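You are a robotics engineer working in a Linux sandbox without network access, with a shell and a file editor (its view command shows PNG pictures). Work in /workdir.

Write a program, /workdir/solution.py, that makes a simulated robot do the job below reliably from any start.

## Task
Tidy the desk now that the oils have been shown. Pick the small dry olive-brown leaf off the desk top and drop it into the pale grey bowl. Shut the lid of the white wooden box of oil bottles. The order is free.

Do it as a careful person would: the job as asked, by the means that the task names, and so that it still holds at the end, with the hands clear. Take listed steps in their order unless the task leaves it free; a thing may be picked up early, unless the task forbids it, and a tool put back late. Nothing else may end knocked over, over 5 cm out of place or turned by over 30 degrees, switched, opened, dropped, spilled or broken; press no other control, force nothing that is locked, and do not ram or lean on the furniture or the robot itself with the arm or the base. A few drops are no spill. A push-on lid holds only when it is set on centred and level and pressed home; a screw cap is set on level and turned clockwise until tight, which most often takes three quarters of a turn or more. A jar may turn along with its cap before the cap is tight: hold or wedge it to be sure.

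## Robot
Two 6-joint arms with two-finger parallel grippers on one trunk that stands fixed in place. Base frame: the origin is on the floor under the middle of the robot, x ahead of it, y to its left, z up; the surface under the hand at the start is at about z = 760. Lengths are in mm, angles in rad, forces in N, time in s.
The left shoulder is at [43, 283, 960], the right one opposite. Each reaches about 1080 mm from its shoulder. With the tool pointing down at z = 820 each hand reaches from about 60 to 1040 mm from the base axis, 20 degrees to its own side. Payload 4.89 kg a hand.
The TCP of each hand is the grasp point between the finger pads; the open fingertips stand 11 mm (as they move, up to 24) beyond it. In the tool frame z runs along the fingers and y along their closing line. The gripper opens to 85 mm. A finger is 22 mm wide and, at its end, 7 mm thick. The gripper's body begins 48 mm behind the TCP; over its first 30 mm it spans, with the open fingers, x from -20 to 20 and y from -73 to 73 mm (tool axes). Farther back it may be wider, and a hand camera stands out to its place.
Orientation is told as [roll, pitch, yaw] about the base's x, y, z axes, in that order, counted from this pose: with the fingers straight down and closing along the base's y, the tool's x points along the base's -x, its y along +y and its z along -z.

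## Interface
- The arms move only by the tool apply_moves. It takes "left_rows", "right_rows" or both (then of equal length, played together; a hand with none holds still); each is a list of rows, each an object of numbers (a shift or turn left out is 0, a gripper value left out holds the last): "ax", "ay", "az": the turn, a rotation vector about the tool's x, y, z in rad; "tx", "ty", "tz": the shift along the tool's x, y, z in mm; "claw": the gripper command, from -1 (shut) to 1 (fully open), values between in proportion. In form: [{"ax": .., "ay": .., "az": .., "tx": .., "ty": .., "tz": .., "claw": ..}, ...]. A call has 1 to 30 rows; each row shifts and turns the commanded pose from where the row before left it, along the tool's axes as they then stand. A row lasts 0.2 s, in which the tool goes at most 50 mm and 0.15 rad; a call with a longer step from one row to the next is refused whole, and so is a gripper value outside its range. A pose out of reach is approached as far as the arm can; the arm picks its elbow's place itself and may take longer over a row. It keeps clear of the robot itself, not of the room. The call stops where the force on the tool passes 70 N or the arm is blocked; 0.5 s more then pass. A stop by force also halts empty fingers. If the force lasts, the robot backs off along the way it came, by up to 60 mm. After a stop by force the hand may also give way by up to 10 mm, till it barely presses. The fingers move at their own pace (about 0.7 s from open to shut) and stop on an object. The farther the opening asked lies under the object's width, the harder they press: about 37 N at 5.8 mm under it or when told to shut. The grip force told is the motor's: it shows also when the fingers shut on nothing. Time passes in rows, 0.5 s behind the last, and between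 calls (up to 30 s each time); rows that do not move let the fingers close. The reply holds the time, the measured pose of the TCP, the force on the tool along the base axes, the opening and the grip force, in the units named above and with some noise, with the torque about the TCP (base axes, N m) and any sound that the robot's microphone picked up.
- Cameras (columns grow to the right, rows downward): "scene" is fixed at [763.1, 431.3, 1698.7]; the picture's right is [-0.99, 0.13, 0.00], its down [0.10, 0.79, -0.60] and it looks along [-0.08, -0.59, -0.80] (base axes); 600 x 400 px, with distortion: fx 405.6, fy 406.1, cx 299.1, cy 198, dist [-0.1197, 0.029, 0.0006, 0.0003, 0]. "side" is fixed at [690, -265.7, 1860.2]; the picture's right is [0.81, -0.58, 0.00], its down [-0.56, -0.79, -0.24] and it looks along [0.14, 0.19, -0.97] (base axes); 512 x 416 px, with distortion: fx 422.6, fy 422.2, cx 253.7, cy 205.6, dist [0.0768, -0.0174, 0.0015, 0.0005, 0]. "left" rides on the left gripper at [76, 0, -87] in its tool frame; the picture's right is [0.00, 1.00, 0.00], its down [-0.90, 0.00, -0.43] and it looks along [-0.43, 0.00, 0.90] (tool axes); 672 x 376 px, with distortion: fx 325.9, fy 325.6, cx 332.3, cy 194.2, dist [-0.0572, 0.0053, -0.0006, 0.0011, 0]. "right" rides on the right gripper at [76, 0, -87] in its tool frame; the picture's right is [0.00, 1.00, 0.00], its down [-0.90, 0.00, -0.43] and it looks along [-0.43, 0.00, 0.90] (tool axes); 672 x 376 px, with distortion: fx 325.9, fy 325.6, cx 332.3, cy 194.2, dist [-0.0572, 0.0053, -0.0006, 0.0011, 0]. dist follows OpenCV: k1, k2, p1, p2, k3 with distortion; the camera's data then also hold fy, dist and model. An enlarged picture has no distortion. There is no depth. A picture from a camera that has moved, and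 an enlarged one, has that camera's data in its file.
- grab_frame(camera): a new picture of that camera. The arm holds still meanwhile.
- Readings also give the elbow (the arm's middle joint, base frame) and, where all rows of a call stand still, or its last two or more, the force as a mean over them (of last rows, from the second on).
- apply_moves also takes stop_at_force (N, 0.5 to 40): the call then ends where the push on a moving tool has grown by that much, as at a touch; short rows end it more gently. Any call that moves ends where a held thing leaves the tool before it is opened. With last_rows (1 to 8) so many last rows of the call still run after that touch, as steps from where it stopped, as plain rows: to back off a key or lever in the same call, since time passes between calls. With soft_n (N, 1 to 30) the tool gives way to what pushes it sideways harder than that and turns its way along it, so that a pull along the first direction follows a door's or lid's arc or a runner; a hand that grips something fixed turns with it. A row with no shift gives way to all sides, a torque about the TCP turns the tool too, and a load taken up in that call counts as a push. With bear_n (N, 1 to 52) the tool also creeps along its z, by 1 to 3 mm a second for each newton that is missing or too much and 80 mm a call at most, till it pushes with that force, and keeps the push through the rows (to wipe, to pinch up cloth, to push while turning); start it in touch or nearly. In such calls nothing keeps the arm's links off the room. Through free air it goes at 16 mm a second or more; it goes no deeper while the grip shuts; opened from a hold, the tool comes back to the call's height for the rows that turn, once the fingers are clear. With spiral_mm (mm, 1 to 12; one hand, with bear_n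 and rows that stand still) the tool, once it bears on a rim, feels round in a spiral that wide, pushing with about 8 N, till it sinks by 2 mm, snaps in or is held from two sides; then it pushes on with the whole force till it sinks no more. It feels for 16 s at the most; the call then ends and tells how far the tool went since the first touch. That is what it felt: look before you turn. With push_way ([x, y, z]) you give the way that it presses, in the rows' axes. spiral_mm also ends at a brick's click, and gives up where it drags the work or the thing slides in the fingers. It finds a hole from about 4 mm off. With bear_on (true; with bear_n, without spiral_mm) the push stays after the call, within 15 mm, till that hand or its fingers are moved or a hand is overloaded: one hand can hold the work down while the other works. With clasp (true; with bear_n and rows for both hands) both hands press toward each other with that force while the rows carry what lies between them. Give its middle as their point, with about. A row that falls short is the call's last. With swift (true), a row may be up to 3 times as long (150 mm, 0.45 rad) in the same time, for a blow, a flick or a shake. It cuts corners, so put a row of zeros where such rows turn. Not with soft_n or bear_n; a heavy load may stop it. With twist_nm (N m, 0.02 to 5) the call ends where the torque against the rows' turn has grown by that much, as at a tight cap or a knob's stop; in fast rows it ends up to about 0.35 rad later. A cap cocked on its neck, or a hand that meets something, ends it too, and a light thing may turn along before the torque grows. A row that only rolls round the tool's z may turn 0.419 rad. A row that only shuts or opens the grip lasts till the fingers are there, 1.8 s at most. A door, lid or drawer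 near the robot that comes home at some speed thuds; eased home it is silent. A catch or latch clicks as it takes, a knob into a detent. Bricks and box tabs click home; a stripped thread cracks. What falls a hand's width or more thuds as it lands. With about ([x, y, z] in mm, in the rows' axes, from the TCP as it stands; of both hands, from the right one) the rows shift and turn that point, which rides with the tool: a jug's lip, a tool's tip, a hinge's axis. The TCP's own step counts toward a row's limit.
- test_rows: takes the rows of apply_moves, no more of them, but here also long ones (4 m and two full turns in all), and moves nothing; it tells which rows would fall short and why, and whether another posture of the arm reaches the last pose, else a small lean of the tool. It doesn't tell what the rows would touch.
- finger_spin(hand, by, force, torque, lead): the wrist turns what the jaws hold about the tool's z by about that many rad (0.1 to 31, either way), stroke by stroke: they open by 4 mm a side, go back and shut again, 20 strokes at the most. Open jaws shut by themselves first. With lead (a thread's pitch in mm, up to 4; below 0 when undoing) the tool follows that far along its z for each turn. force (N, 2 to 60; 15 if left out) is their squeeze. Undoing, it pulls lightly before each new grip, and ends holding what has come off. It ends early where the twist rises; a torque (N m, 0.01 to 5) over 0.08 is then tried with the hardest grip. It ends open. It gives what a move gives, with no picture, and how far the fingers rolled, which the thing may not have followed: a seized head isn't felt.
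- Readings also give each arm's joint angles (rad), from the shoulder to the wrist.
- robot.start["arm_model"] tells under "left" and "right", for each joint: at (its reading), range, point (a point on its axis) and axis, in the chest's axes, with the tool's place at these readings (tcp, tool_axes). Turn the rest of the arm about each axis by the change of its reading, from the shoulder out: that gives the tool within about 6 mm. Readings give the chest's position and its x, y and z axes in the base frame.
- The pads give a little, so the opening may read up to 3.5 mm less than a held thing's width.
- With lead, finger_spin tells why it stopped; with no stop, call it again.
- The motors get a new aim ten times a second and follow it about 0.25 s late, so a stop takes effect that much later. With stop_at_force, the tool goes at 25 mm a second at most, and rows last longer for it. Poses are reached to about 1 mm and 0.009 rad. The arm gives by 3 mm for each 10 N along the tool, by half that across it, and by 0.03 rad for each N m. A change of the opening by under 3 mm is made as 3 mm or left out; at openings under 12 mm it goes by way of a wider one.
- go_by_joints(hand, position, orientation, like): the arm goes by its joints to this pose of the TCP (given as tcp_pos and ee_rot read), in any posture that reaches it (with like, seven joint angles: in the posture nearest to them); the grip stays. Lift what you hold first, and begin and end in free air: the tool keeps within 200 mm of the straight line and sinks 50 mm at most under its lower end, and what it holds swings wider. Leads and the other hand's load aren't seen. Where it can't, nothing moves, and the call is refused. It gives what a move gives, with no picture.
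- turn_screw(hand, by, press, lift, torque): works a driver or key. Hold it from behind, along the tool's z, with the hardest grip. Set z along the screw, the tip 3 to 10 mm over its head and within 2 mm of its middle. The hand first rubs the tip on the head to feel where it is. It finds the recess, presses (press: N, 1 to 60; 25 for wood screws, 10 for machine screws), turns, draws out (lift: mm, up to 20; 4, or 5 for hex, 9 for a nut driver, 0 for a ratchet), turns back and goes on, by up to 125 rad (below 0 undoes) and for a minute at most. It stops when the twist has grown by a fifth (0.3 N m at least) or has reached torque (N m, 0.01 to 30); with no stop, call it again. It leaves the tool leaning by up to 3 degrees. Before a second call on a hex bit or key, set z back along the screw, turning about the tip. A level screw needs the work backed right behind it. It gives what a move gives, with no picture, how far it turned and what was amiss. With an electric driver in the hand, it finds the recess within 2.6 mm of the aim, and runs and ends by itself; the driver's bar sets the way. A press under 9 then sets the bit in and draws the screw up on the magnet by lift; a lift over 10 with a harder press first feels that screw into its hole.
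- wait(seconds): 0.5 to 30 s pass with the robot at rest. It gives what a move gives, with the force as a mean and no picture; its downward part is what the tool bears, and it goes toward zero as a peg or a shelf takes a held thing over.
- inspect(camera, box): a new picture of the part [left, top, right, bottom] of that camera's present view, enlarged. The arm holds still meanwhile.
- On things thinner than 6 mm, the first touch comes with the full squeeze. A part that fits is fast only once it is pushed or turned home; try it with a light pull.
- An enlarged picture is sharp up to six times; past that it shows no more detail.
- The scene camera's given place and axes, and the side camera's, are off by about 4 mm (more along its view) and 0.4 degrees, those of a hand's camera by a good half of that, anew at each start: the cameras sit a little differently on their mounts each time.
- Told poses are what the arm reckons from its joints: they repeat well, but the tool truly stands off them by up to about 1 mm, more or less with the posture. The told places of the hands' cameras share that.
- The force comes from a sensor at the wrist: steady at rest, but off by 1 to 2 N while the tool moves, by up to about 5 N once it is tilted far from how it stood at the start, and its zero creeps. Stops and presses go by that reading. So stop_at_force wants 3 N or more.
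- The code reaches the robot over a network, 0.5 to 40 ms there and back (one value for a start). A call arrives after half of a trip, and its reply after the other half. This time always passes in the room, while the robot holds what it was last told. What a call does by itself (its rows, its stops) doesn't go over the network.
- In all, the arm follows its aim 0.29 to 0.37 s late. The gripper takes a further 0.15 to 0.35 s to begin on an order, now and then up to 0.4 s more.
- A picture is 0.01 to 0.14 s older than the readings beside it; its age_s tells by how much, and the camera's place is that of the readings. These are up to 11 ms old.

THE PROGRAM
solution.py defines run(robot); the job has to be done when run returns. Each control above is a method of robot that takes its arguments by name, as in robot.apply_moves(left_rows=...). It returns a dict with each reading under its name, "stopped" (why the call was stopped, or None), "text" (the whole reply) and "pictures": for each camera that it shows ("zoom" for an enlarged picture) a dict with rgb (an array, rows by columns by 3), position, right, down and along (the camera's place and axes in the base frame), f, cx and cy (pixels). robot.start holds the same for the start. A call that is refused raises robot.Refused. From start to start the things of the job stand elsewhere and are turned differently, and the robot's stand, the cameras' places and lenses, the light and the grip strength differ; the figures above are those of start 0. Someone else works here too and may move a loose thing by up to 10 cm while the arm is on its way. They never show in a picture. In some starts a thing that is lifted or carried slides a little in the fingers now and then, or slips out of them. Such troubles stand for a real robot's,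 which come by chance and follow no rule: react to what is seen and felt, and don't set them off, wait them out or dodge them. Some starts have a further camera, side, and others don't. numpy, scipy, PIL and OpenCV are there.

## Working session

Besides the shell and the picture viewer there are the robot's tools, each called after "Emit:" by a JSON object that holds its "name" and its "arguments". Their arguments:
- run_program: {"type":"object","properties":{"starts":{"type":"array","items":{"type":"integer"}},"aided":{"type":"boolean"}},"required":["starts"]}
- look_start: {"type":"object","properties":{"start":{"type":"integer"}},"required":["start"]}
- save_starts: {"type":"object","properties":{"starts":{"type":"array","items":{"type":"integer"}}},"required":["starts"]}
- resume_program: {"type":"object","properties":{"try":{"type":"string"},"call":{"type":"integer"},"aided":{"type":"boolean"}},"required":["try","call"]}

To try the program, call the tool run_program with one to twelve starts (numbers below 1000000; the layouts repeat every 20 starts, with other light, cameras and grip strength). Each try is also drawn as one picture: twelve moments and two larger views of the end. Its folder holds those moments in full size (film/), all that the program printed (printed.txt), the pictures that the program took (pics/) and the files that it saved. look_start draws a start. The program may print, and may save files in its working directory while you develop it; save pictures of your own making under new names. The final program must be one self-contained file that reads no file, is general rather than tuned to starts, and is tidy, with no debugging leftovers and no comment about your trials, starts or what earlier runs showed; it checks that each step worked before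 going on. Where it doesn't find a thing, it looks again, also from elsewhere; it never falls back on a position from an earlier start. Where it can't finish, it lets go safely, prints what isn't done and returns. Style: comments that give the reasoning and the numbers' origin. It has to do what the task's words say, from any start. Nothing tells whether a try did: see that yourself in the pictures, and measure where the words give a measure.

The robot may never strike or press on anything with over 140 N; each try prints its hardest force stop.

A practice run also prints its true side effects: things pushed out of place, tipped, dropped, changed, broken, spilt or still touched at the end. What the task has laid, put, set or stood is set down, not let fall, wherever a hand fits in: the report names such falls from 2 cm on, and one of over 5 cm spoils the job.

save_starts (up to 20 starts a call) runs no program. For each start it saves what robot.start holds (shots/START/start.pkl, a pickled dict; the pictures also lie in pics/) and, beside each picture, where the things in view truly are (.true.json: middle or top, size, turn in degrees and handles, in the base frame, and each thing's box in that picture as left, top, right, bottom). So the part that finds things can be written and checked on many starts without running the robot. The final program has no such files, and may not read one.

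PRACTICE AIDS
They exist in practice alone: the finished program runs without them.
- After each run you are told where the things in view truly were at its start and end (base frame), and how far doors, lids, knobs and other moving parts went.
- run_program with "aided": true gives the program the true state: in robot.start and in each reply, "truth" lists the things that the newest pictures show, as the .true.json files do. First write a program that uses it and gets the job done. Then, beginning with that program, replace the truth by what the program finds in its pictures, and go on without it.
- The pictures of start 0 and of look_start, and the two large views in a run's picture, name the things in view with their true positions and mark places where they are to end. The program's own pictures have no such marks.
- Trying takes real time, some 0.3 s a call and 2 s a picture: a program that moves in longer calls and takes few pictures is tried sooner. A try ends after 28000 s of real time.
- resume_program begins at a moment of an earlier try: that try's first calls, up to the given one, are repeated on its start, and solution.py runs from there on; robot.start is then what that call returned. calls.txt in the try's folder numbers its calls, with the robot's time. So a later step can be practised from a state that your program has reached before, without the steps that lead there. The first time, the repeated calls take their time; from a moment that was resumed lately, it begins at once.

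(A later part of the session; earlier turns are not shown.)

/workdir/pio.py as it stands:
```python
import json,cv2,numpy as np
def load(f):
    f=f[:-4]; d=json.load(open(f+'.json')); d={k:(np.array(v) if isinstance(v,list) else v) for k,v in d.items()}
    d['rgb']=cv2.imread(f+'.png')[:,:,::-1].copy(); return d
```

```bash
cd /workdir && ls -la . src runs && cat src/a_head.py
```

```text
.:
total 452
drwxr-xr-x  8 agent agent   4096 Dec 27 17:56 .
drwxr-xr-x 22 root  root    4096 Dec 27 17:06 ..
-rw-r--r--  1 agent agent    861 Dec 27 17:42 body.py
-rw-r--r--  1 agent agent   1832 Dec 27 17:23 carve.py
-rw-r--r--  1 agent agent   1332 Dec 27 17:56 ev.py
-rw-r--r--  1 agent agent   1365 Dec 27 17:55 feat.py
-rw-r--r--  1 agent agent 352472 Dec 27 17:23 green.npy
-rw-r--r--  1 agent agent   3650 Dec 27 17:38 lib.py
-rwxr-xr-x  1 agent agent     51 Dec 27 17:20 mk.sh
-rw-r--r--  1 agent agent    716 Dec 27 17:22 mont.py
-rw-r--r--  1 agent agent   9420 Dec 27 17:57 o.txt
-rw-r--r--  1 agent agent    950 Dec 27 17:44 ov.py
drwxr-xr-x  2 agent agent   4096 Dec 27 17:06 pics
-rw-r--r--  1 agent agent    216 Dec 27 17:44 pio.py
drwxr-xr-x 15 agent agent   4096 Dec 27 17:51 runs
drwxr-xr-x 22 agent agent   4096 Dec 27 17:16 shots
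-rw-r--r--  1 agent agent  12975 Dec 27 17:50 solution.py
drwxr-xr-x  2 agent agent   4096 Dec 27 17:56 src
drwxr-xr-x  3 agent agent   4096 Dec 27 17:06 start0
-rw-r--r--  1 agent agent    663 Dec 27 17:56 t1.py
-rw-r--r--  1 agent agent    351 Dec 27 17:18 tools_truth.py
drwxr-xr-x  2 agent agent   4096 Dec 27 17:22 v

runs:
total 60
drwxr-xr-x 15 agent agent 4096 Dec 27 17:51 .
drwxr-xr-x  8 agent agent 4096 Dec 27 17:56 ..
drwxr-xr-x  4 agent agent 4096 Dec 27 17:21 002_start0
drwxr-xr-x  4 agent agent 4096 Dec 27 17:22 003_start0
drwxr-xr-x  4 agent agent 4096 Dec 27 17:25 004_start0
drwxr-xr-x  4 agent agent 4096 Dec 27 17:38 005_start2
drwxr-xr-x  4 agent agent 4096 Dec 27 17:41 006_start2
drwxr-xr-x  4 agent agent 4096 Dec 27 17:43 007_start7
drwxr-xr-x  4 agent agent 4096 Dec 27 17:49 008_start21
drwxr-xr-x  4 agent agent 4096 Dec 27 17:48 008_start27
drwxr-xr-x  4 agent agent 4096 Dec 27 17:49 008_start34
drwxr-xr-x  4 agent agent 4096 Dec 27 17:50 008_start37
drwxr-xr-x  4 agent agent 4096 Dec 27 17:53 009_start0
drwxr-xr-x  4 agent agent 4096 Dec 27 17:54 009_start20
drwxr-xr-x  4 agent agent 4096 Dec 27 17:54 009_start40

src:
total 52
drwxr-xr-x 2 agent agent  4096 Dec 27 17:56 .
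drwxr-xr-x 8 agent agent  4096 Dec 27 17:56 ..
-rw-r--r-- 1 agent agent  6497 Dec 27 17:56 a_head.py
-rw-r--r-- 1 agent agent 14572 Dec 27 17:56 b_see.py
-rw-r--r-- 1 agent agent  5262 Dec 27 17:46 c_arm.py
-rw-r--r-- 1 agent agent  1300 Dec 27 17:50 d_carry.py
-rw-r--r-- 1 agent agent  4298 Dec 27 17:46 d_collect.py
"""Shut the box of oil bottles, then put the dry leaf into the grey bowl.

The right hand does both jobs: the left would have to reach through the taro plant.
Things are found in the hand camera's pictures by fitting their known shapes, and are
looked at again just before each step, since someone may have moved them.
Lengths are in mm, angles in rad, forces in N, all in the base frame unless noted.
"""
import itertools
from collections import namedtuple

import cv2
import numpy as np
from scipy import ndimage
from scipy.spatial.transform import Rotation

deg = np.radians
UP = np.array([0.0, 0.0, 1.0])

# Sizes of the things. Only their shapes are known beforehand, never their places.
DESK_Z = 760.0                                # the desk top, from the robot's description
LEAF_LENGTH, LEAF_WIDTH, LEAF_THICK = 24.0, 12.0, 3.0
BOWL_RADIUS, BOWL_FOOT, BOWL_HEIGHT = 75.0, 35.0, 68.0
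BOWL_FLOOR = 10.0                             # its inner floor, above the desk
BOX_WIDTH, BOX_DEPTH, BOX_HEIGHT = 112.0, 120.0, 62.0   # the width runs along the hinge
BOX_WALL, LID_THICK = 6.0, 24.0
RIM_Z = DESK_Z + BOWL_HEIGHT
HINGE_Z = DESK_Z + BOX_HEIGHT
SHUT_Z = HINGE_Z + LID_THICK

# The hand, in tool axes, from the robot's description.
TIP = 24.0                                    # nearly shut fingertips, beyond the TCP
FINGER_HALF = 11.0
FULL_OPENING = 85.0
CAMERA_AT = np.array([76.0, 0.0, -87.0])
CAMERA_SLANT = np.arcsin(0.43)                # its view leans this much toward the fingers

# heading: the way the hand faces (its camera trails behind); lean: how far the fingers
# point that way from straight down. The closing line stays level in every such pose.
Pose = namedtuple("Pose", "tcp heading lean")
Leaf = namedtuple("Leaf", "centre yaw")       # yaw: the direction of its length
Box = namedtuple("Box", "centre yaw lid")     # yaw: along the hinge; lid: 0 when shut


class GiveUp(Exception):
    """A step can't be finished."""


# ---------------------------------------------------------------------------- geometry

def turn(rotation_vector):
    return Rotation.from_rotvec(rotation_vector).as_matrix()


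def level(angle):
    """The level unit vector of a compass direction."""
    return np.array([np.cos(angle), np.sin(angle), 0.0])


def at_height(point, z):
    return np.array([point[0], point[1], z], float)


def apart(a, b):
    """The distance between two points, seen from above."""
    return float(np.hypot(a[0] - b[0], a[1] - b[1]))


def wrap(angle):
    return (angle + np.pi) % (2 * np.pi) - np.pi


def corners(ranges):
    return np.array(list(itertools.product(*ranges)), float)


FINGERS_DOWN = np.diag([-1.0, 1.0, -1.0])


def tool_axes(heading, lean):
    """The tool's x, y and z as columns."""
    return turn([0, 0, heading]) @ turn([0, -lean, 0]) @ FINGERS_DOWN


def tip_pose(point, heading, lean):
    """The pose whose lowest fingertip edge is at this point.

    Upright, that is the middle of the tip's face; from about 12 degrees of lean on, the
    far side of the face has risen above a leaf, and only the near edge counts.
    """
    edge = FINGER_HALF * np.clip(lean / deg(12), -1, 1)
    tcp = point - tool_axes(heading, lean) @ [edge, 0, TIP]
    tcp[2] = point[2] + TIP * np.cos(lean) + FINGER_HALF * abs(np.sin(lean))
    return Pose(tcp, heading, lean)


def hand_blocks(opening):
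    """The hand as blocks (x, y and z ranges in tool axes), a little oversize.

    Pads, fingers and body are from the description, the rest from side-on pictures.
    """
    half = opening / 2
    one_side = [((-11, 11), (half - 1, half + 8), (-15, TIP)),             # pad
                ((-14, 14), (half, half + 15), (-30, 13)),                 # finger
                ((-18, 18), (0, half + 34), (-50, -22)),                   # links
                ((-20, 20), (0, max(66, half + 34)), (-95, -48))]          # knuckles
    other_side = [(x, (-y[1], -y[0]), z) for x, y, z in one_side]
    return one_side + other_side + [((-40, 40), (-40, 40), (-170, -90)),   # body
                                    ((62, 100), (-16, 16), (-120, -80)),   # camera
                                    ((-58, -36), (-22, 22), (-140, -88))]  # counterpart


def hand_points(pose, opening):
    """Points all over the hand at this pose, at most 12 mm apart."""
    points = [point for block in hand_blocks(opening) for point in itertools.product(
        *[np.linspace(low, high, int((high - low) / 12) + 2) for low, high in block])]
    return pose.tcp + np.array(points) @ tool_axes(pose.heading, pose.lean).T


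def lowest(pose, opening):
    return hand_points(pose, opening)[:, 2].min()


def raised(pose, floor, opening):
    """The same pose, lifted as far as needed to keep the whole hand above the floor."""
    return pose._replace(tcp=pose.tcp + UP * max(0.0, floor - lowest(pose, opening)))


def box_frames(box):
    """Origin (the hinge's middle) and axes of the body and of the lid, as columns.

    Both run along the hinge, toward the front edge and out through the top.
    """
    along, front = level(box.yaw), level(box.yaw - np.pi / 2)
    hinge = at_height(box.centre, HINGE_Z) - front * BOX_DEPTH / 2
    cos, sin = np.cos(box.lid), np.sin(box.lid)
    return (hinge, np.column_stack([along, front, UP]),
            np.column_stack([along, cos * front + sin * UP, cos * UP - sin * front]))


BODY_BOUNDS = np.array([[-BOX_WIDTH / 2, 0, -BOX_HEIGHT], [BOX_WIDTH / 2, BOX_DEPTH, 0]])
LID_BOUNDS = np.array([[-BOX_WIDTH / 2, 0, 0], [BOX_WIDTH / 2, BOX_DEPTH, LID_THICK]])


def gap_to_box(points, box):
    hinge, body, lid = box_frames(box)
    gaps = []
    for axes, (low, high) in ((body, BODY_BOUNDS), (lid, LID_BOUNDS)):
        local = (points - hinge) @ axes
        gaps.append(np.linalg.norm(local - np.clip(local, low, high), axis=1))
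    return np.minimum(*gaps)


def gap_to_bowl(points, bowl):
    """Distance to the bowl's shell, from inside or outside.

    The wall's profile is taken as the lower part of a parabola from foot to rim.
    """
    share = np.linspace(0, 1, 20)
    wall = np.column_stack([BOWL_FOOT + (BOWL_RADIUS - BOWL_FOOT) * share,
                            DESK_Z + BOWL_FLOOR + (BOWL_HEIGHT - BOWL_FLOOR) * share ** 2])
    floor = np.column_stack([BOWL_FOOT * share, np.full(20, DESK_Z + BOWL_FLOOR)])
    section = np.column_stack([np.linalg.norm(points[:, :2] - bowl[:2], axis=1), points[:, 2]])
    return np.linalg.norm(section[:, None] - np.vstack([wall, floor]), axis=2).min(axis=1)
```

```bash
cd /workdir && cat src/b_see.py
```

```text
# ------------------------------------------------------------------------------ seeing

def blur(image, sigma):
    return cv2.GaussianBlur(np.asarray(image, np.float32), (0, 0), sigma)


def disc(radius, size):
    offsets = np.arange(-size, size + 1)
    return (np.hypot(*np.meshgrid(offsets, offsets)) <= radius).astype(np.float32)


def correlate(image, kernel):
    return cv2.filter2D(np.asarray(image, np.float32), -1, kernel.astype(np.float32),
                        borderType=cv2.BORDER_CONSTANT)


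def saturation(rgb):
    return 1 - rgb.min(axis=-1) / np.maximum(rgb.max(axis=-1), 1)


def is_pale(rgb):
    """White or grey: under a warm lamp that has a saturation up to 0.3, the desk about 0.75."""
    return (saturation(rgb) < 0.36) & (rgb.max(axis=-1) > 55)


def is_woody(rgb):
    """Orange to olive: the bare desk, and the leaf on it."""
    return (saturation(rgb) > 0.42) & (rgb[..., 0] > rgb[..., 1]) & (rgb[..., 1] > rgb[..., 2] + 6)


def peaks(score, spacing, count):
    """Rows and columns of the highest local maxima, best first."""
    rows, columns = np.nonzero((score == ndimage.maximum_filter(score, spacing)) & (score > 0))
    best = np.argsort(-score[rows, columns])[:count]
    return list(zip(rows[best], columns[best]))


class View:
    """A picture with its camera. The hand's own camera is told where the fingers are."""

    def __init__(self, picture, pose=None, opening=0.0):
        self.camera = picture
        self.position = np.asarray(picture["position"], float)
        self.axes = np.column_stack([picture[name] for name in ("right", "down", "along")])
        self.rgb = picture["rgb"].astype(np.float32)
        self.clear = np.ones(self.rgb.shape[:2], np.uint8)
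        if pose is not None:
            tool = tool_axes(pose.heading, pose.lean)
            for block in hand_blocks(opening)[:8]:      # the rest is behind the camera
                local = (pose.tcp + corners(block) @ tool.T - self.position) @ self.axes
                outline = local[:, :2] / local[:, 2:] * picture["f"] + [picture["cx"], picture["cy"]]
                cv2.fillConvexPoly(self.clear, cv2.convexHull(outline.astype(np.int32)), 0)
            self.clear = cv2.erode(self.clear, np.ones((13, 13)))   # 2 mm of mounting error

    def pixels(self, points):
        """Columns and rows of points (OpenCV's lens model); -1 for those far out of view."""
        local = (points - self.position) @ self.axes
        depth = np.maximum(local[..., 2], 1)
        x, y = local[..., 0] / depth, local[..., 1] / depth
        k1, k2, p1, p2, k3 = self.camera.get("dist", np.zeros(5))
        r2 = x * x + y * y
        radial = 1 + r2 * (k1 + r2 * (k2 + r2 * k3))
        column = self.camera["cx"] + self.camera["f"] * (x * radial + 2 * p1 * x * y + p2 * (r2 + 2 * x * x))
        row = self.camera["cy"] + self.camera["f"] * (y * radial + 2 * p2 * x * y + p1 * (r2 + 2 * y * y))
        return np.where(r2[..., None] < 2.2, np.stack([column, row], -1), -1).astype(np.float32)

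    def sample(self, image, points):
        """The image's values at a 2-D array of points, and which of them can be seen."""
        pixels = self.pixels(points)
        values = cv2.remap(image, pixels, None, cv2.INTER_LINEAR, borderMode=cv2.BORDER_REPLICATE)
        return values, cv2.remap(self.clear, pixels, None, cv2.INTER_NEAREST) > 0

    def from_above(self, z, scale, around=None, half=520.0):
        """The picture redrawn as a map of the level plane z, scale mm a pixel.

        Returns its colours, which pixels were seen and each pixel's place. By default the
        map is centred where the camera looks.
        """
        if around is None:
            around = self.position + self.axes[:, 2] * (z - self.position[2]) / self.axes[2, 2]
        offsets = np.arange(-half, half, scale)
        x, y = np.meshgrid(around[0] + offsets, around[1] + offsets)
        places = np.stack([x, y, np.full_like(x, z)], axis=-1)
        return (*self.sample(self.rgb, places), places)


def see_leaves(view, around=None, half=520.0):
    """Leaf-like spots on the desk, the likeliest first.

    The leaf is about as bright as the wood's shadows and knots, but its hue (0 for red, 1
    for yellow) lies 0.1 to 0.2 above the wood's, which shadows hardly change.
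    """
    rgb, seen, places = view.from_above(DESK_Z + LEAF_THICK, 1.0, around, half)
    rgb = blur(rgb, 1.0)
    red, green, blue = np.moveaxis(rgb, -1, 0)
    wood = is_woody(rgb) & seen

    def excess(feature):
        """Over the mean of the wood nearby."""
        return (feature - blur(feature * wood, 20) / (blur(wood, 20) + 1e-3)) * wood

    # The lamp's glint is yellowish too, but unlike the leaf it adds much blue.
    glint = np.maximum(excess(np.log(blue + 10)) - 0.15, 0)
    olive = blur(excess((green - blue) / np.maximum(red - blue, 10)) - 0.25 * glint, 1.0)
    found = []
    for row, column in peaks(np.where(olive > 0.05, blur(olive, 3), 0), 25, 40):
        window = np.s_[max(row - 32, 0):row + 33, max(column - 32, 0):column + 33]
        contrast = olive[row, column]
        labels, _ = ndimage.label(olive[window] > 0.45 * contrast)
        spot = labels == labels[row - window[0].start, column - window[1].start]
        if not 120 < spot.sum() < 480:              # an almond of 24 x 15 covers 250 mm^2
            continue
        points = places[window][spot]
        spread, directions = np.linalg.eigh(np.cov(points[:, :2].T))
        width, length = 4 * np.sqrt(spread)         # an ellipse's diameters
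        distance = ndimage.distance_transform_edt(~spot)
        ring = (distance > 4) & (distance < 14) & seen[window]
        bare = ring & wood[window] & (np.abs(olive[window]) < 0.4 * contrast)
        if (17 < length < 34 and 9 < width < 22 and contrast < 0.33
                and seen[window][distance < 3].all() and bare.sum() > 0.6 * max(ring.sum(), 500)
                and red[window][spot].mean() < 0.97 * red[window][bare].mean()):
            score = min(contrast, 0.15) * (bare.sum() / ring.sum()) ** 2
            found.append((score, Leaf(at_height(points.mean(axis=0), DESK_Z),
                                      np.arctan2(directions[1, 1], directions[0, 1]))))
    return [leaf for _, leaf in sorted(found, key=lambda entry: -entry[0])]


def bowl_match(view):
    """The best match of a pale disc with the rim's radius: its score (0 to 1) and centre."""
    scale = 2.0
    rgb, seen, places = view.from_above(RIM_Z, scale)
    radius = BOWL_RADIUS / scale
    size = int(radius) + 4
    # In blue the bowl is three times as bright as the desk. All clear edges count alike,
    # so the score is the share of the rim along which it gets brighter inward.
    by_row, by_column = np.gradient(blur(np.log(rgb[..., 2] + 15), 1.0))
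    usable = cv2.erode(seen.astype(np.uint8), np.ones((5, 5)))
    weight = usable / (np.hypot(by_row, by_column) + 0.03)
    x, y = np.meshgrid(np.arange(-size, size + 1), np.arange(-size, size + 1))
    rim = np.exp(-0.5 * (np.hypot(x, y) - radius) ** 2)
    rim /= rim.sum()
    inward = -(correlate(by_column * weight, rim * x) + correlate(by_row * weight, rim * y)) / radius
    inside = disc(radius - 3, size)
    pale = correlate(is_pale(rgb) & seen, inside) / (correlate(seen, inside) + 1)
    score = inward / np.maximum(correlate(usable, rim), 0.5) * (pale > 0.8)
    best = np.unravel_index(score.argmax(), score.shape)
    return score[best], places[best]


def see_bowl(view):
    """The middle of the bowl's rim, or None."""
    score, centre = bowl_match(view)
    return centre if score > 0.5 else None


def see_leaf_in_bowl(view, bowl):
    """Is there a leaf-sized patch of colour on the bowl's grey inside?"""
    rgb, seen, places = view.from_above(DESK_Z + BOWL_FLOOR, 1.0, bowl, 130)
    share = (view.position[2] - RIM_Z) / (view.position[2] - DESK_Z - BOWL_FLOOR)
    at_rim = view.position + share * (places - view.position)   # where each ray passes the rim
    inside = seen & (np.linalg.norm(at_rim - bowl, axis=-1) < BOWL_RADIUS - 6)
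    if not inside.any():
        return False
    colour = saturation(blur(rgb, 1.0))
    labels, _ = ndimage.label(inside & (colour > np.median(colour[inside]) + 0.22))
    return any(60 < area < 700 for area in np.bincount(labels.ravel())[1:])


def box_edges(box, eye):
    """Points on those edges of body and lid that face the eye, and the edges' directions."""
    hinge, body, lid = box_frames(box)
    parts = ((body, BODY_BOUNDS), (lid, LID_BOUNDS))
    points, directions = [], []
    for axes, bounds in parts:
        mouth = np.array([[BOX_WALL - BOX_WIDTH / 2, BOX_WALL, 0],
                          [BOX_WIDTH / 2 - BOX_WALL, BOX_DEPTH - BOX_WALL, 0]])
        for block in (bounds, mouth):
            for a, b in itertools.combinations(np.unique(corners(block.T), axis=0), 2):
                if np.count_nonzero(a != b) == 1:
                    shares = np.linspace(0.1, 0.9, int(np.abs(b - a).max() / 12) + 1)[:, None]
                    points.extend(hinge + (a + shares * (b - a)) @ axes.T)
                    directions.extend([axes @ np.sign(b - a)] * len(shares))
    points, directions = np.array(points), np.array(directions)
    shown = np.ones(len(points), bool)
    for axes, (low, high) in parts:     # slab test of the line of sight, on blocks 0.5 mm smaller
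        start, ray = (points - hinge) @ axes, (eye - points) @ axes + 1e-9
        cuts = np.stack([(low + 0.5 - start) / ray, (high - 0.5 - start) / ray])
        shown &= np.maximum(cuts.min(axis=0).max(axis=1), 0) > cuts.max(axis=0).min(axis=1)
    if box.lid < deg(5):                # shut: the joint is a hairline, the mouth is hidden
        shown &= np.abs(points[:, 2] - HINGE_Z) > 1
    return points[shown], directions[shown]


class BoxFit:
    """Scores boxes by how well their edges lie on the picture's edges (0 to 1)."""

    def __init__(self, view, tolerance):
        self.view = view
        by_row, by_column = np.gradient(blur(np.log(view.rgb[..., 2] + 15), tolerance))
        # Scaled so that any clear step in brightness counts as nearly 1.
        self.slopes = np.dstack([by_column, by_row]) / (np.hypot(by_row, by_column) + 0.06 / tolerance)[..., None]

    def best(self, box, shifts, yaws, lids):
        """The best (score, box) among all these changes of a box."""
        moves = np.array([[x, y, 0] for x in shifts for y in shifts])
        results = []
        for yaw, lid in itertools.product(yaws, lids):
            trial = Box(box.centre, box.yaw + yaw, box.lid + lid)
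            points, directions = box_edges(trial, self.view.position)
            along = self.view.pixels(points + directions) - self.view.pixels(points)
            across = along[:, ::-1] * [1, -1] / (np.linalg.norm(along, axis=1, keepdims=True) + 1e-6)
            slopes, seen = self.view.sample(self.slopes, points + moves[:, None])
            scores = (np.abs((slopes * across).sum(axis=-1)) * seen).sum(axis=1)
            scores /= np.maximum(seen.sum(axis=1), 0.7 * len(points))
            results.append((scores.max(), trial._replace(centre=box.centre + moves[scores.argmax()])))
        return max(results, key=lambda result: result[0])


def fit_box(view, guesses, shut):
    """The best (score, box) near these guessed centres, from coarse to fine."""
    lid_steps = np.array([0] if shut else [-1, 0, 1])
    steps = np.arange(-2, 3)
    results = []
    for centre in guesses:
        pixel = np.linalg.norm(centre - view.position) / view.camera["f"]   # its size there
        coarse, fine = BoxFit(view, max(3.0 / pixel, 1.0)), BoxFit(view, 1.0)
        reach = 30 if shut else 9       # caps pin the centre down better than a white patch
        for quarter in deg([0, 90] if shut else [0, 90, 180, 270]):
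            box = Box(centre, quarter, 0.0 if shut else deg(90))
            _, box = coarse.best(box, np.arange(-reach, reach + 1, 3), deg(np.arange(0, 90, 6)), [0])
            _, box = coarse.best(box, 2 * steps, deg(2) * steps, deg(12) * lid_steps)
            _, box = coarse.best(box, steps, deg(2) * steps[1:-1], deg(5) * lid_steps)
            results.append(fine.best(box, steps, deg(1) * steps[1:-1], deg(2) * lid_steps))
    return max(results, key=lambda result: result[0], default=(0.0, None))


def cap_clusters(view):
    """Middles of groups of white bottle caps (21 mm across) in dark surroundings."""
    scale = 2.0
    rgb, seen, places = view.from_above(HINGE_Z + 3, scale)
    shade = np.log(rgb[..., 2] + 15)
    cap, surround = disc(8 / scale, 10), disc(18 / scale, 10) - disc(12 / scale, 10)
    contrast = correlate(shade, cap / cap.sum() - surround / surround.sum())
    whole = correlate(is_pale(rgb) & seen, cap) > 0.9 * cap.sum()
    caps = np.array([places[peak] for peak in peaks(contrast * whole * (contrast > 0.35), 9, 40)])
    if len(caps) == 0:
        return []
    # The caps stand 35 mm apart in three rows of three: all within 55 mm of the middle one.
    near = np.linalg.norm(caps[:, None] - caps, axis=-1) < 58
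    group = caps[near[near.sum(axis=1).argmax()]]
    if len(group) < 5:
        return []
    middle = np.array(cv2.minAreaRect(group[:, :2].astype(np.float32))[0])
    return [at_height(middle, DESK_Z)]


def white_patches(view):
    """Middles of pale areas as large as the lid."""
    scale = 2.0
    rgb, seen, places = view.from_above(SHUT_Z, scale)
    lid, surround = disc(52 / scale, 60), disc(115 / scale, 60) - disc(90 / scale, 60)
    pale = is_pale(rgb) & seen
    filled = correlate(pale, lid / lid.sum())
    score = blur(filled - correlate(pale, surround / surround.sum()), 4) * (filled > 0.85)
    return [at_height(places[peak], DESK_Z) for peak in peaks(score, 50, 4)]


def lid_is_plain(view, box):
    """Is the top of this shut box pale and even, apart from its faint lettering?"""
    hinge, _, lid = box_frames(box)
    along, front = np.meshgrid(np.arange(-48, 49, 2), np.arange(8, 113, 2))
    rgb, seen = view.sample(view.rgb, hinge + np.dstack([along, front, along * 0 + LID_THICK]) @ lid.T)
    if seen.mean() < 0.7:
        return False
    rgb = rgb[seen]
    return (is_pale(rgb) & (rgb[:, 1] > 0.7 * np.median(rgb[:, 1]))).mean() > 0.9


def see_box(view):
    """The box, open (known by its caps) or shut, or None."""
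    score, box = fit_box(view, cap_clusters(view), shut=False)
    if score > 0.5:
        return box
    for centre in white_patches(view):
        score, box = fit_box(view, [centre], shut=True)
        if score > 0.55 and lid_is_plain(view, box):
            return box
    return None
```

```bash
cd /workdir && cat src/c_arm.py src/d_collect.py ev.py t1.py
```

```text
# ----------------------------------------------------------------------------- the arm

class Reach:
    """The right arm's kinematics, from the model that the robot tells at the start."""

    MIN_BEND = 0.35     # at the elbow: leaves about 12 mm of reach for the model's 6 mm error

    def __init__(self, start):
        model = start["arm_model"]["right"]
        chest = np.array(start["chest position"], float)
        real = [i for i, axis in enumerate(model["axis"]) if np.any(axis)]
        self.home = np.array(model["at"])[real]
        self.limits = np.array(model["range"])[real]
        self.points = np.array(model["point"])[real] + chest
        self.axes = np.array(model["axis"])[real]
        self.tcp = np.array(model["tcp"]) + chest
        self.tool = np.array(model["tool_axes"]).T

    def bearing(self, point):
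        """The direction in which a point lies from the arm's base."""
        return np.arctan2(point[1] - self.points[0, 1], point[0] - self.points[0, 0])

    def _forward(self, joints):
        rotation, shift, points, axes = np.eye(3), np.zeros(3), [], []
        steps = turn(self.axes * (joints - self.home)[:, None])
        for point, axis, step in zip(self.points, self.axes, steps):
            points.append(rotation @ point + shift)
            axes.append(rotation @ axis)
            shift = shift + rotation @ (point - step @ point)
            rotation = rotation @ step
        return rotation @ self.tcp + shift, rotation @ self.tool, np.array(points), np.array(axes)

    def wrist(self, pose):
        """The places of the three wrist joints at this pose, or None if it is out of reach."""
        lever = 300.0   # weighs turns against shifts: about the hand's length
        goal = tool_axes(pose.heading, pose.lean)
        joints = self.home.copy()
        for _ in range(40):
            tcp, tool, points, axes = self._forward(joints)
            error = np.r_[pose.tcp - tcp, lever * Rotation.from_matrix(goal @ tool.T).as_rotvec()]
            if np.linalg.norm(error) < 1:
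                return points[3:] if joints[2] >= self.MIN_BEND else None
            jacobian = np.vstack([np.cross(axes, tcp - points).T, lever * axes.T])
            step = jacobian.T @ np.linalg.solve(jacobian @ jacobian.T + 100 * np.eye(6), error)
            joints = np.clip(joints + step * min(1, 0.3 / np.abs(step).max()), *self.limits.T)
        return None

    def allows(self, *poses):
        return all(self.wrist(pose) is not None for pose in poses)


class Hand:
    """Moves one hand through poses and keeps its latest readings."""

    def __init__(self, robot, side):
        self.robot, self.side, self.readings = robot, side, robot.start

    @property
    def opening(self):
        return self.readings[f"{self.side}_width"]

    @property
    def axes(self):
        return Rotation.from_euler("xyz", self.readings[f"{self.side}_ee_rot"]).as_matrix() @ FINGERS_DOWN

    @property
    def pose(self):
        _, closing, fingers = self.axes.T
        heading = np.arctan2(-closing[0], closing[1])
        return Pose(np.array(self.readings[f"{self.side}_tcp_pos"], float), heading,
                    np.arctan2(fingers @ level(heading), -fingers[2]))

    def _play(self, rows, **options):
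        self.readings = self.robot.apply_moves(**{f"{self.side}_rows": rows}, **options)
        return self.readings["stopped"]

    def move(self, *poses, step=35.0, touch=None):
        """Go through the poses, step mm a row. Returns why it stopped early, or None.

        With touch (N) the move is slow and ends where the hand meets that much force.
        Heading and lean change evenly, so the wrist never turns through its end stop.
        """
        here, axes, rows = self.pose, self.axes, []
        for goal in poses:
            shift = goal.tcp - here.tcp
            swing = np.array([goal.heading - here.heading, goal.lean - here.lean])
            # 0.12 rad a row stays under the limit of 0.15 with the readings' error added.
            count = int(max(np.linalg.norm(shift) / step, np.linalg.norm(swing) / 0.12)) + 1
            for done in np.arange(1, count + 1) / count:
                after = tool_axes(*([here.heading, here.lean] + done * swing))
                values = np.r_[axes.T @ shift / count, Rotation.from_matrix(axes.T @ after).as_rotvec()]
                rows.append(dict(zip(("tx", "ty", "tz", "ax", "ay", "az"), map(float, values))))
                axes = after
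            here = goal
        options = {"stop_at_force": touch} if touch else {}
        for first in range(0, len(rows), 30):
            stopped = self._play(rows[first:first + 30], **options)
            if stopped:
                return stopped
        return None

    def travel(self, goal, floor, step=35.0):
        """Go to a pose by way of up, across and down, with the hand above the floor."""
        return self.move(raised(self.pose, floor, self.opening),
                         raised(goal, floor, self.opening), goal, step=step)

    def open_to(self, opening):
        """Set the fingers' opening; 0 grips."""
        if opening == 0 or abs(opening - self.opening) > 3:     # smaller changes aren't made
            self._play([{"claw": 2 * opening / FULL_OPENING - 1}])


import json
def view_pose(reach, target, distance, heading, floor, opening, high=deg(8)):
    for lean in deg(np.arange(0, 61, 5)):
        slant = lean + CAMERA_SLANT - high
        camera = target - distance * (np.sin(slant) * level(heading) - np.cos(slant) * UP)
        pose = raised(Pose(camera - tool_axes(heading, lean) @ CAMERA_AT, heading, lean), floor, opening)
        if reach.allows(pose):
            return pose

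def run(robot):
    R=Reach(robot.start); H=Hand(robot,'right'); L=Hand(robot,'left'); log=[]
    T={t['name']:t for t in robot.start['truth']}
    def upd(r):
        for t in r.get('truth',[]): T[t['name']]=t
    def snap(tag):
        r=robot.grab_frame(camera='right'); upd(r)
        log.append(dict(tag=tag,width=H.opening,tcp=list(H.pose.tcp),heading=H.pose.heading,lean=H.pose.lean,**{k:T.get(k) for k in('dry leaf','slop bowl','oil box lid')}))
        json.dump(log,open('log.json','w'))
    def mv(s): 
        upd(H.readings)
        if s: print('stop',s[:70],H.pose)
    L.move(Pose(np.array([420,330,1170.]),0,0))
    H.open_to(0)
    for tg,dh in(((780,-100),0),((850,-380),0),((880,0),0.4)):
        tg=at_height(tg,DESK_Z); p=view_pose(R,tg,520,R.bearing(tg)+dh,1000,0,deg(0)); print(p)
        mv(H.travel(p,1000)); snap('survey')
    lid=T['oil box lid']; yaw=np.arctan2(-lid['axis'][1],-lid['axis'][0])
    box=Box(np.array(lid['pivot'])+60*level(yaw-np.pi/2),yaw,deg(lid['now']))
    tg=at_height(box.centre,850); pv=view_pose(R,tg,330,R.bearing(tg)+0.3,980,0); print('box view',pv)
    mv(H.travel(pv,980)); snap('box')
    def tip(th,s,t,lean,hd):
        hinge,_,ax=box_frames(box._replace(lid=th))
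        return Pose(hinge+ax@[-15,s,t]-TIP*tool_axes(hd,lean)[:,2],hd,lean)
    hd=R.bearing(box.centre)
    for lean in deg(np.arange(30,66,5)):
        behind=tip(box.lid,103,62,lean,hd); above=raised(behind,970,0)
        if R.allows(behind,above): break
    print('lean',np.degrees(lean),'gap',gap_to_box(hand_points(behind,0),box).min())
    mv(H.travel(above,970)); mv(H.move(behind,touch=5,step=10))
    arc=[tip(th,103,38,lean,hd) for th in np.linspace(box.lid,0,9)]
    mv(H.move(*arc,tip(0,103,22,lean,hd),touch=5,step=10)); print('low',lowest(H.pose,0),H.pose.tcp[2]-TIP*np.cos(lean)-11*np.sin(lean),H.readings['text'][-250:])
    mv(H.travel(pv,900)); snap('shut')
    for k in range(3):
        c=np.array(T['dry leaf']['centre']); p=view_pose(R,c,240,R.bearing(c),875,0); print('leaf view',p)
        mv(H.travel(p,875)); snap('leaf')
        c=np.array(T['dry leaf']['centre']); ly=deg(T['dry leaf']['yaw'])
        C=[]
        for q in range(4):
            hd=wrap(ly+q*np.pi/2)
            if abs(wrap(hd-R.bearing(c)))>deg(110): continue
            for lean in deg(np.arange(0,41,5)): C.append((np.degrees(lean)+25*(q%2)+0.05*abs(np.degrees(wrap(hd-R.bearing(c)))),hd,lean,46 if q%2 else 34))
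        for _,hd,lean,op in sorted(C):
            g=tip_pose(at_height(c,DESK_Z),hd,lean); P=hand_points(g,op)
            gb,gx=gap_to_bowl(P,np.array(T['slop bowl']['centre'])).min(),gap_to_box(P,box._replace(lid=0)).min()
            if min(gb,gx)>10 and R.allows(g,raised(g,875,op)): break
        print('grip',np.degrees([hd,lean]),op,gb,gx)
        H.open_to(op); mv(H.travel(raised(g,870,op),870)); snap('hover')
        mv(H.move(raised(g,DESK_Z+15,op),touch=5,step=10)); snap('low')
        mv(H.move(g._replace(tcp=g.tcp-6*UP),touch=3,step=2)); H.open_to(0); print('width',H.opening)
        mv(H.move(raised(H.pose,865,12),step=15)); print('width',H.opening)
        if H.opening>5: break
    for k in range(3):
        b=at_height(T['slop bowl']['centre'],RIM_Z); p=view_pose(R,b,200,R.bearing(b),865,12,deg(5)); print('bowl view',p)
        mv(H.travel(p,865,step=25)); snap('bowl')
        if apart(b,T['slop bowl']['centre'])<5: break
    for lean in deg(np.arange(0,61,5)):
        d=tip_pose(at_height(b,DESK_Z+25),R.bearing(b),lean)
        if R.allows(d,raised(d,845,12)): break
    print('drop lean',np.degrees(lean),gap_to_bowl(hand_points(d,40),b).min())
    mv(H.travel(raised(d,845,12),845)); snap('over')
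    mv(H.move(d,touch=4,step=10)); snap('in')
    H.open_to(H.opening+14); print(H.readings['text'][-120:])
    mv(H.travel(view_pose(R,at_height(b,DESK_Z),280,R.bearing(b),880,30),880)); snap('done')
import sys,glob,json,time
src=''.join(open('/workdir/src/'+f).read() for f in('a_head.py','b_see.py','c_arm.py')); exec(src)
from pio import load; from tools_truth import truth,start
def tbox(l):
    yaw=np.arctan2(-l['axis'][1],-l['axis'][0]); return Box(at_height(np.array(l['pivot'])+60*level(yaw-np.pi/2),760),yaw,deg(l['now']))
def items(pat,tags=None):
    for run in sorted(glob.glob('runs/'+pat)):
        try: L=json.load(open(run+'/log.json'))
        except Exception: continue
        F=[f for f in sorted(glob.glob(run+'/pics/*.png')) if '/000_' not in f]
        for l,f in zip(L,F):
            if tags and l['tag'] not in tags: continue
            v=View(load(f),Pose(np.array(l['tcp']),l['heading'],l['lean']),l['width']) if f.endswith('right.png') else View(load(f))
            yield f[5:].replace('/pics','')[:-4]+' '+l['tag'],v,l
def starts(cams=('scene','side','right')):
    for i in range(20):
        s=start(i); T=truth(i)
        for c in cams:
            p=s['pictures'][c]
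            yield f'{i} {c}',(View(p,Pose(np.array(s['right_tcp_pos']),0,0),85) if c=='right' else View(p)),T
def vis(v,P): return bool(v.sample(v.rgb,np.array(P,float).reshape(1,-1,3))[1].all())
def drawbox(v,b,im,col=(0,255,0)):
    for q in v.pixels(box_edges(b,v.position)[0]): cv2.circle(im,(int(q[0]),int(q[1])),1,col,-1)
from ev import *
import itertools
for name,v,T in itertools.chain(items('008*',('survey','leaf','low','hover','box','shut','bowl','over','in','done')),starts()):
    t=time.time(); c=np.array(T['dry leaf']['centre']); Ls=see_leaves(v); t1=time.time()-t
    s,b=bowl_match(v)
    e=[round(apart(l.centre,c)) for l in Ls]
    good=[l for l in Ls if apart(l.centre,c)<15]
    print(f'{name:32s} leaf vis',int(vis(v,c)),e,[round(np.degrees(wrap(2*(l.yaw-deg(T["dry leaf"]["yaw"])))/2)) for l in good],'| bowl vis',int(vis(v,at_height(T['slop bowl']['centre'],828))),'%.2f'%s,round(apart(b,T['slop bowl']['centre'])),'in',int(see_leaf_in_bowl(v,b)) if s>0.5 else '-')
```

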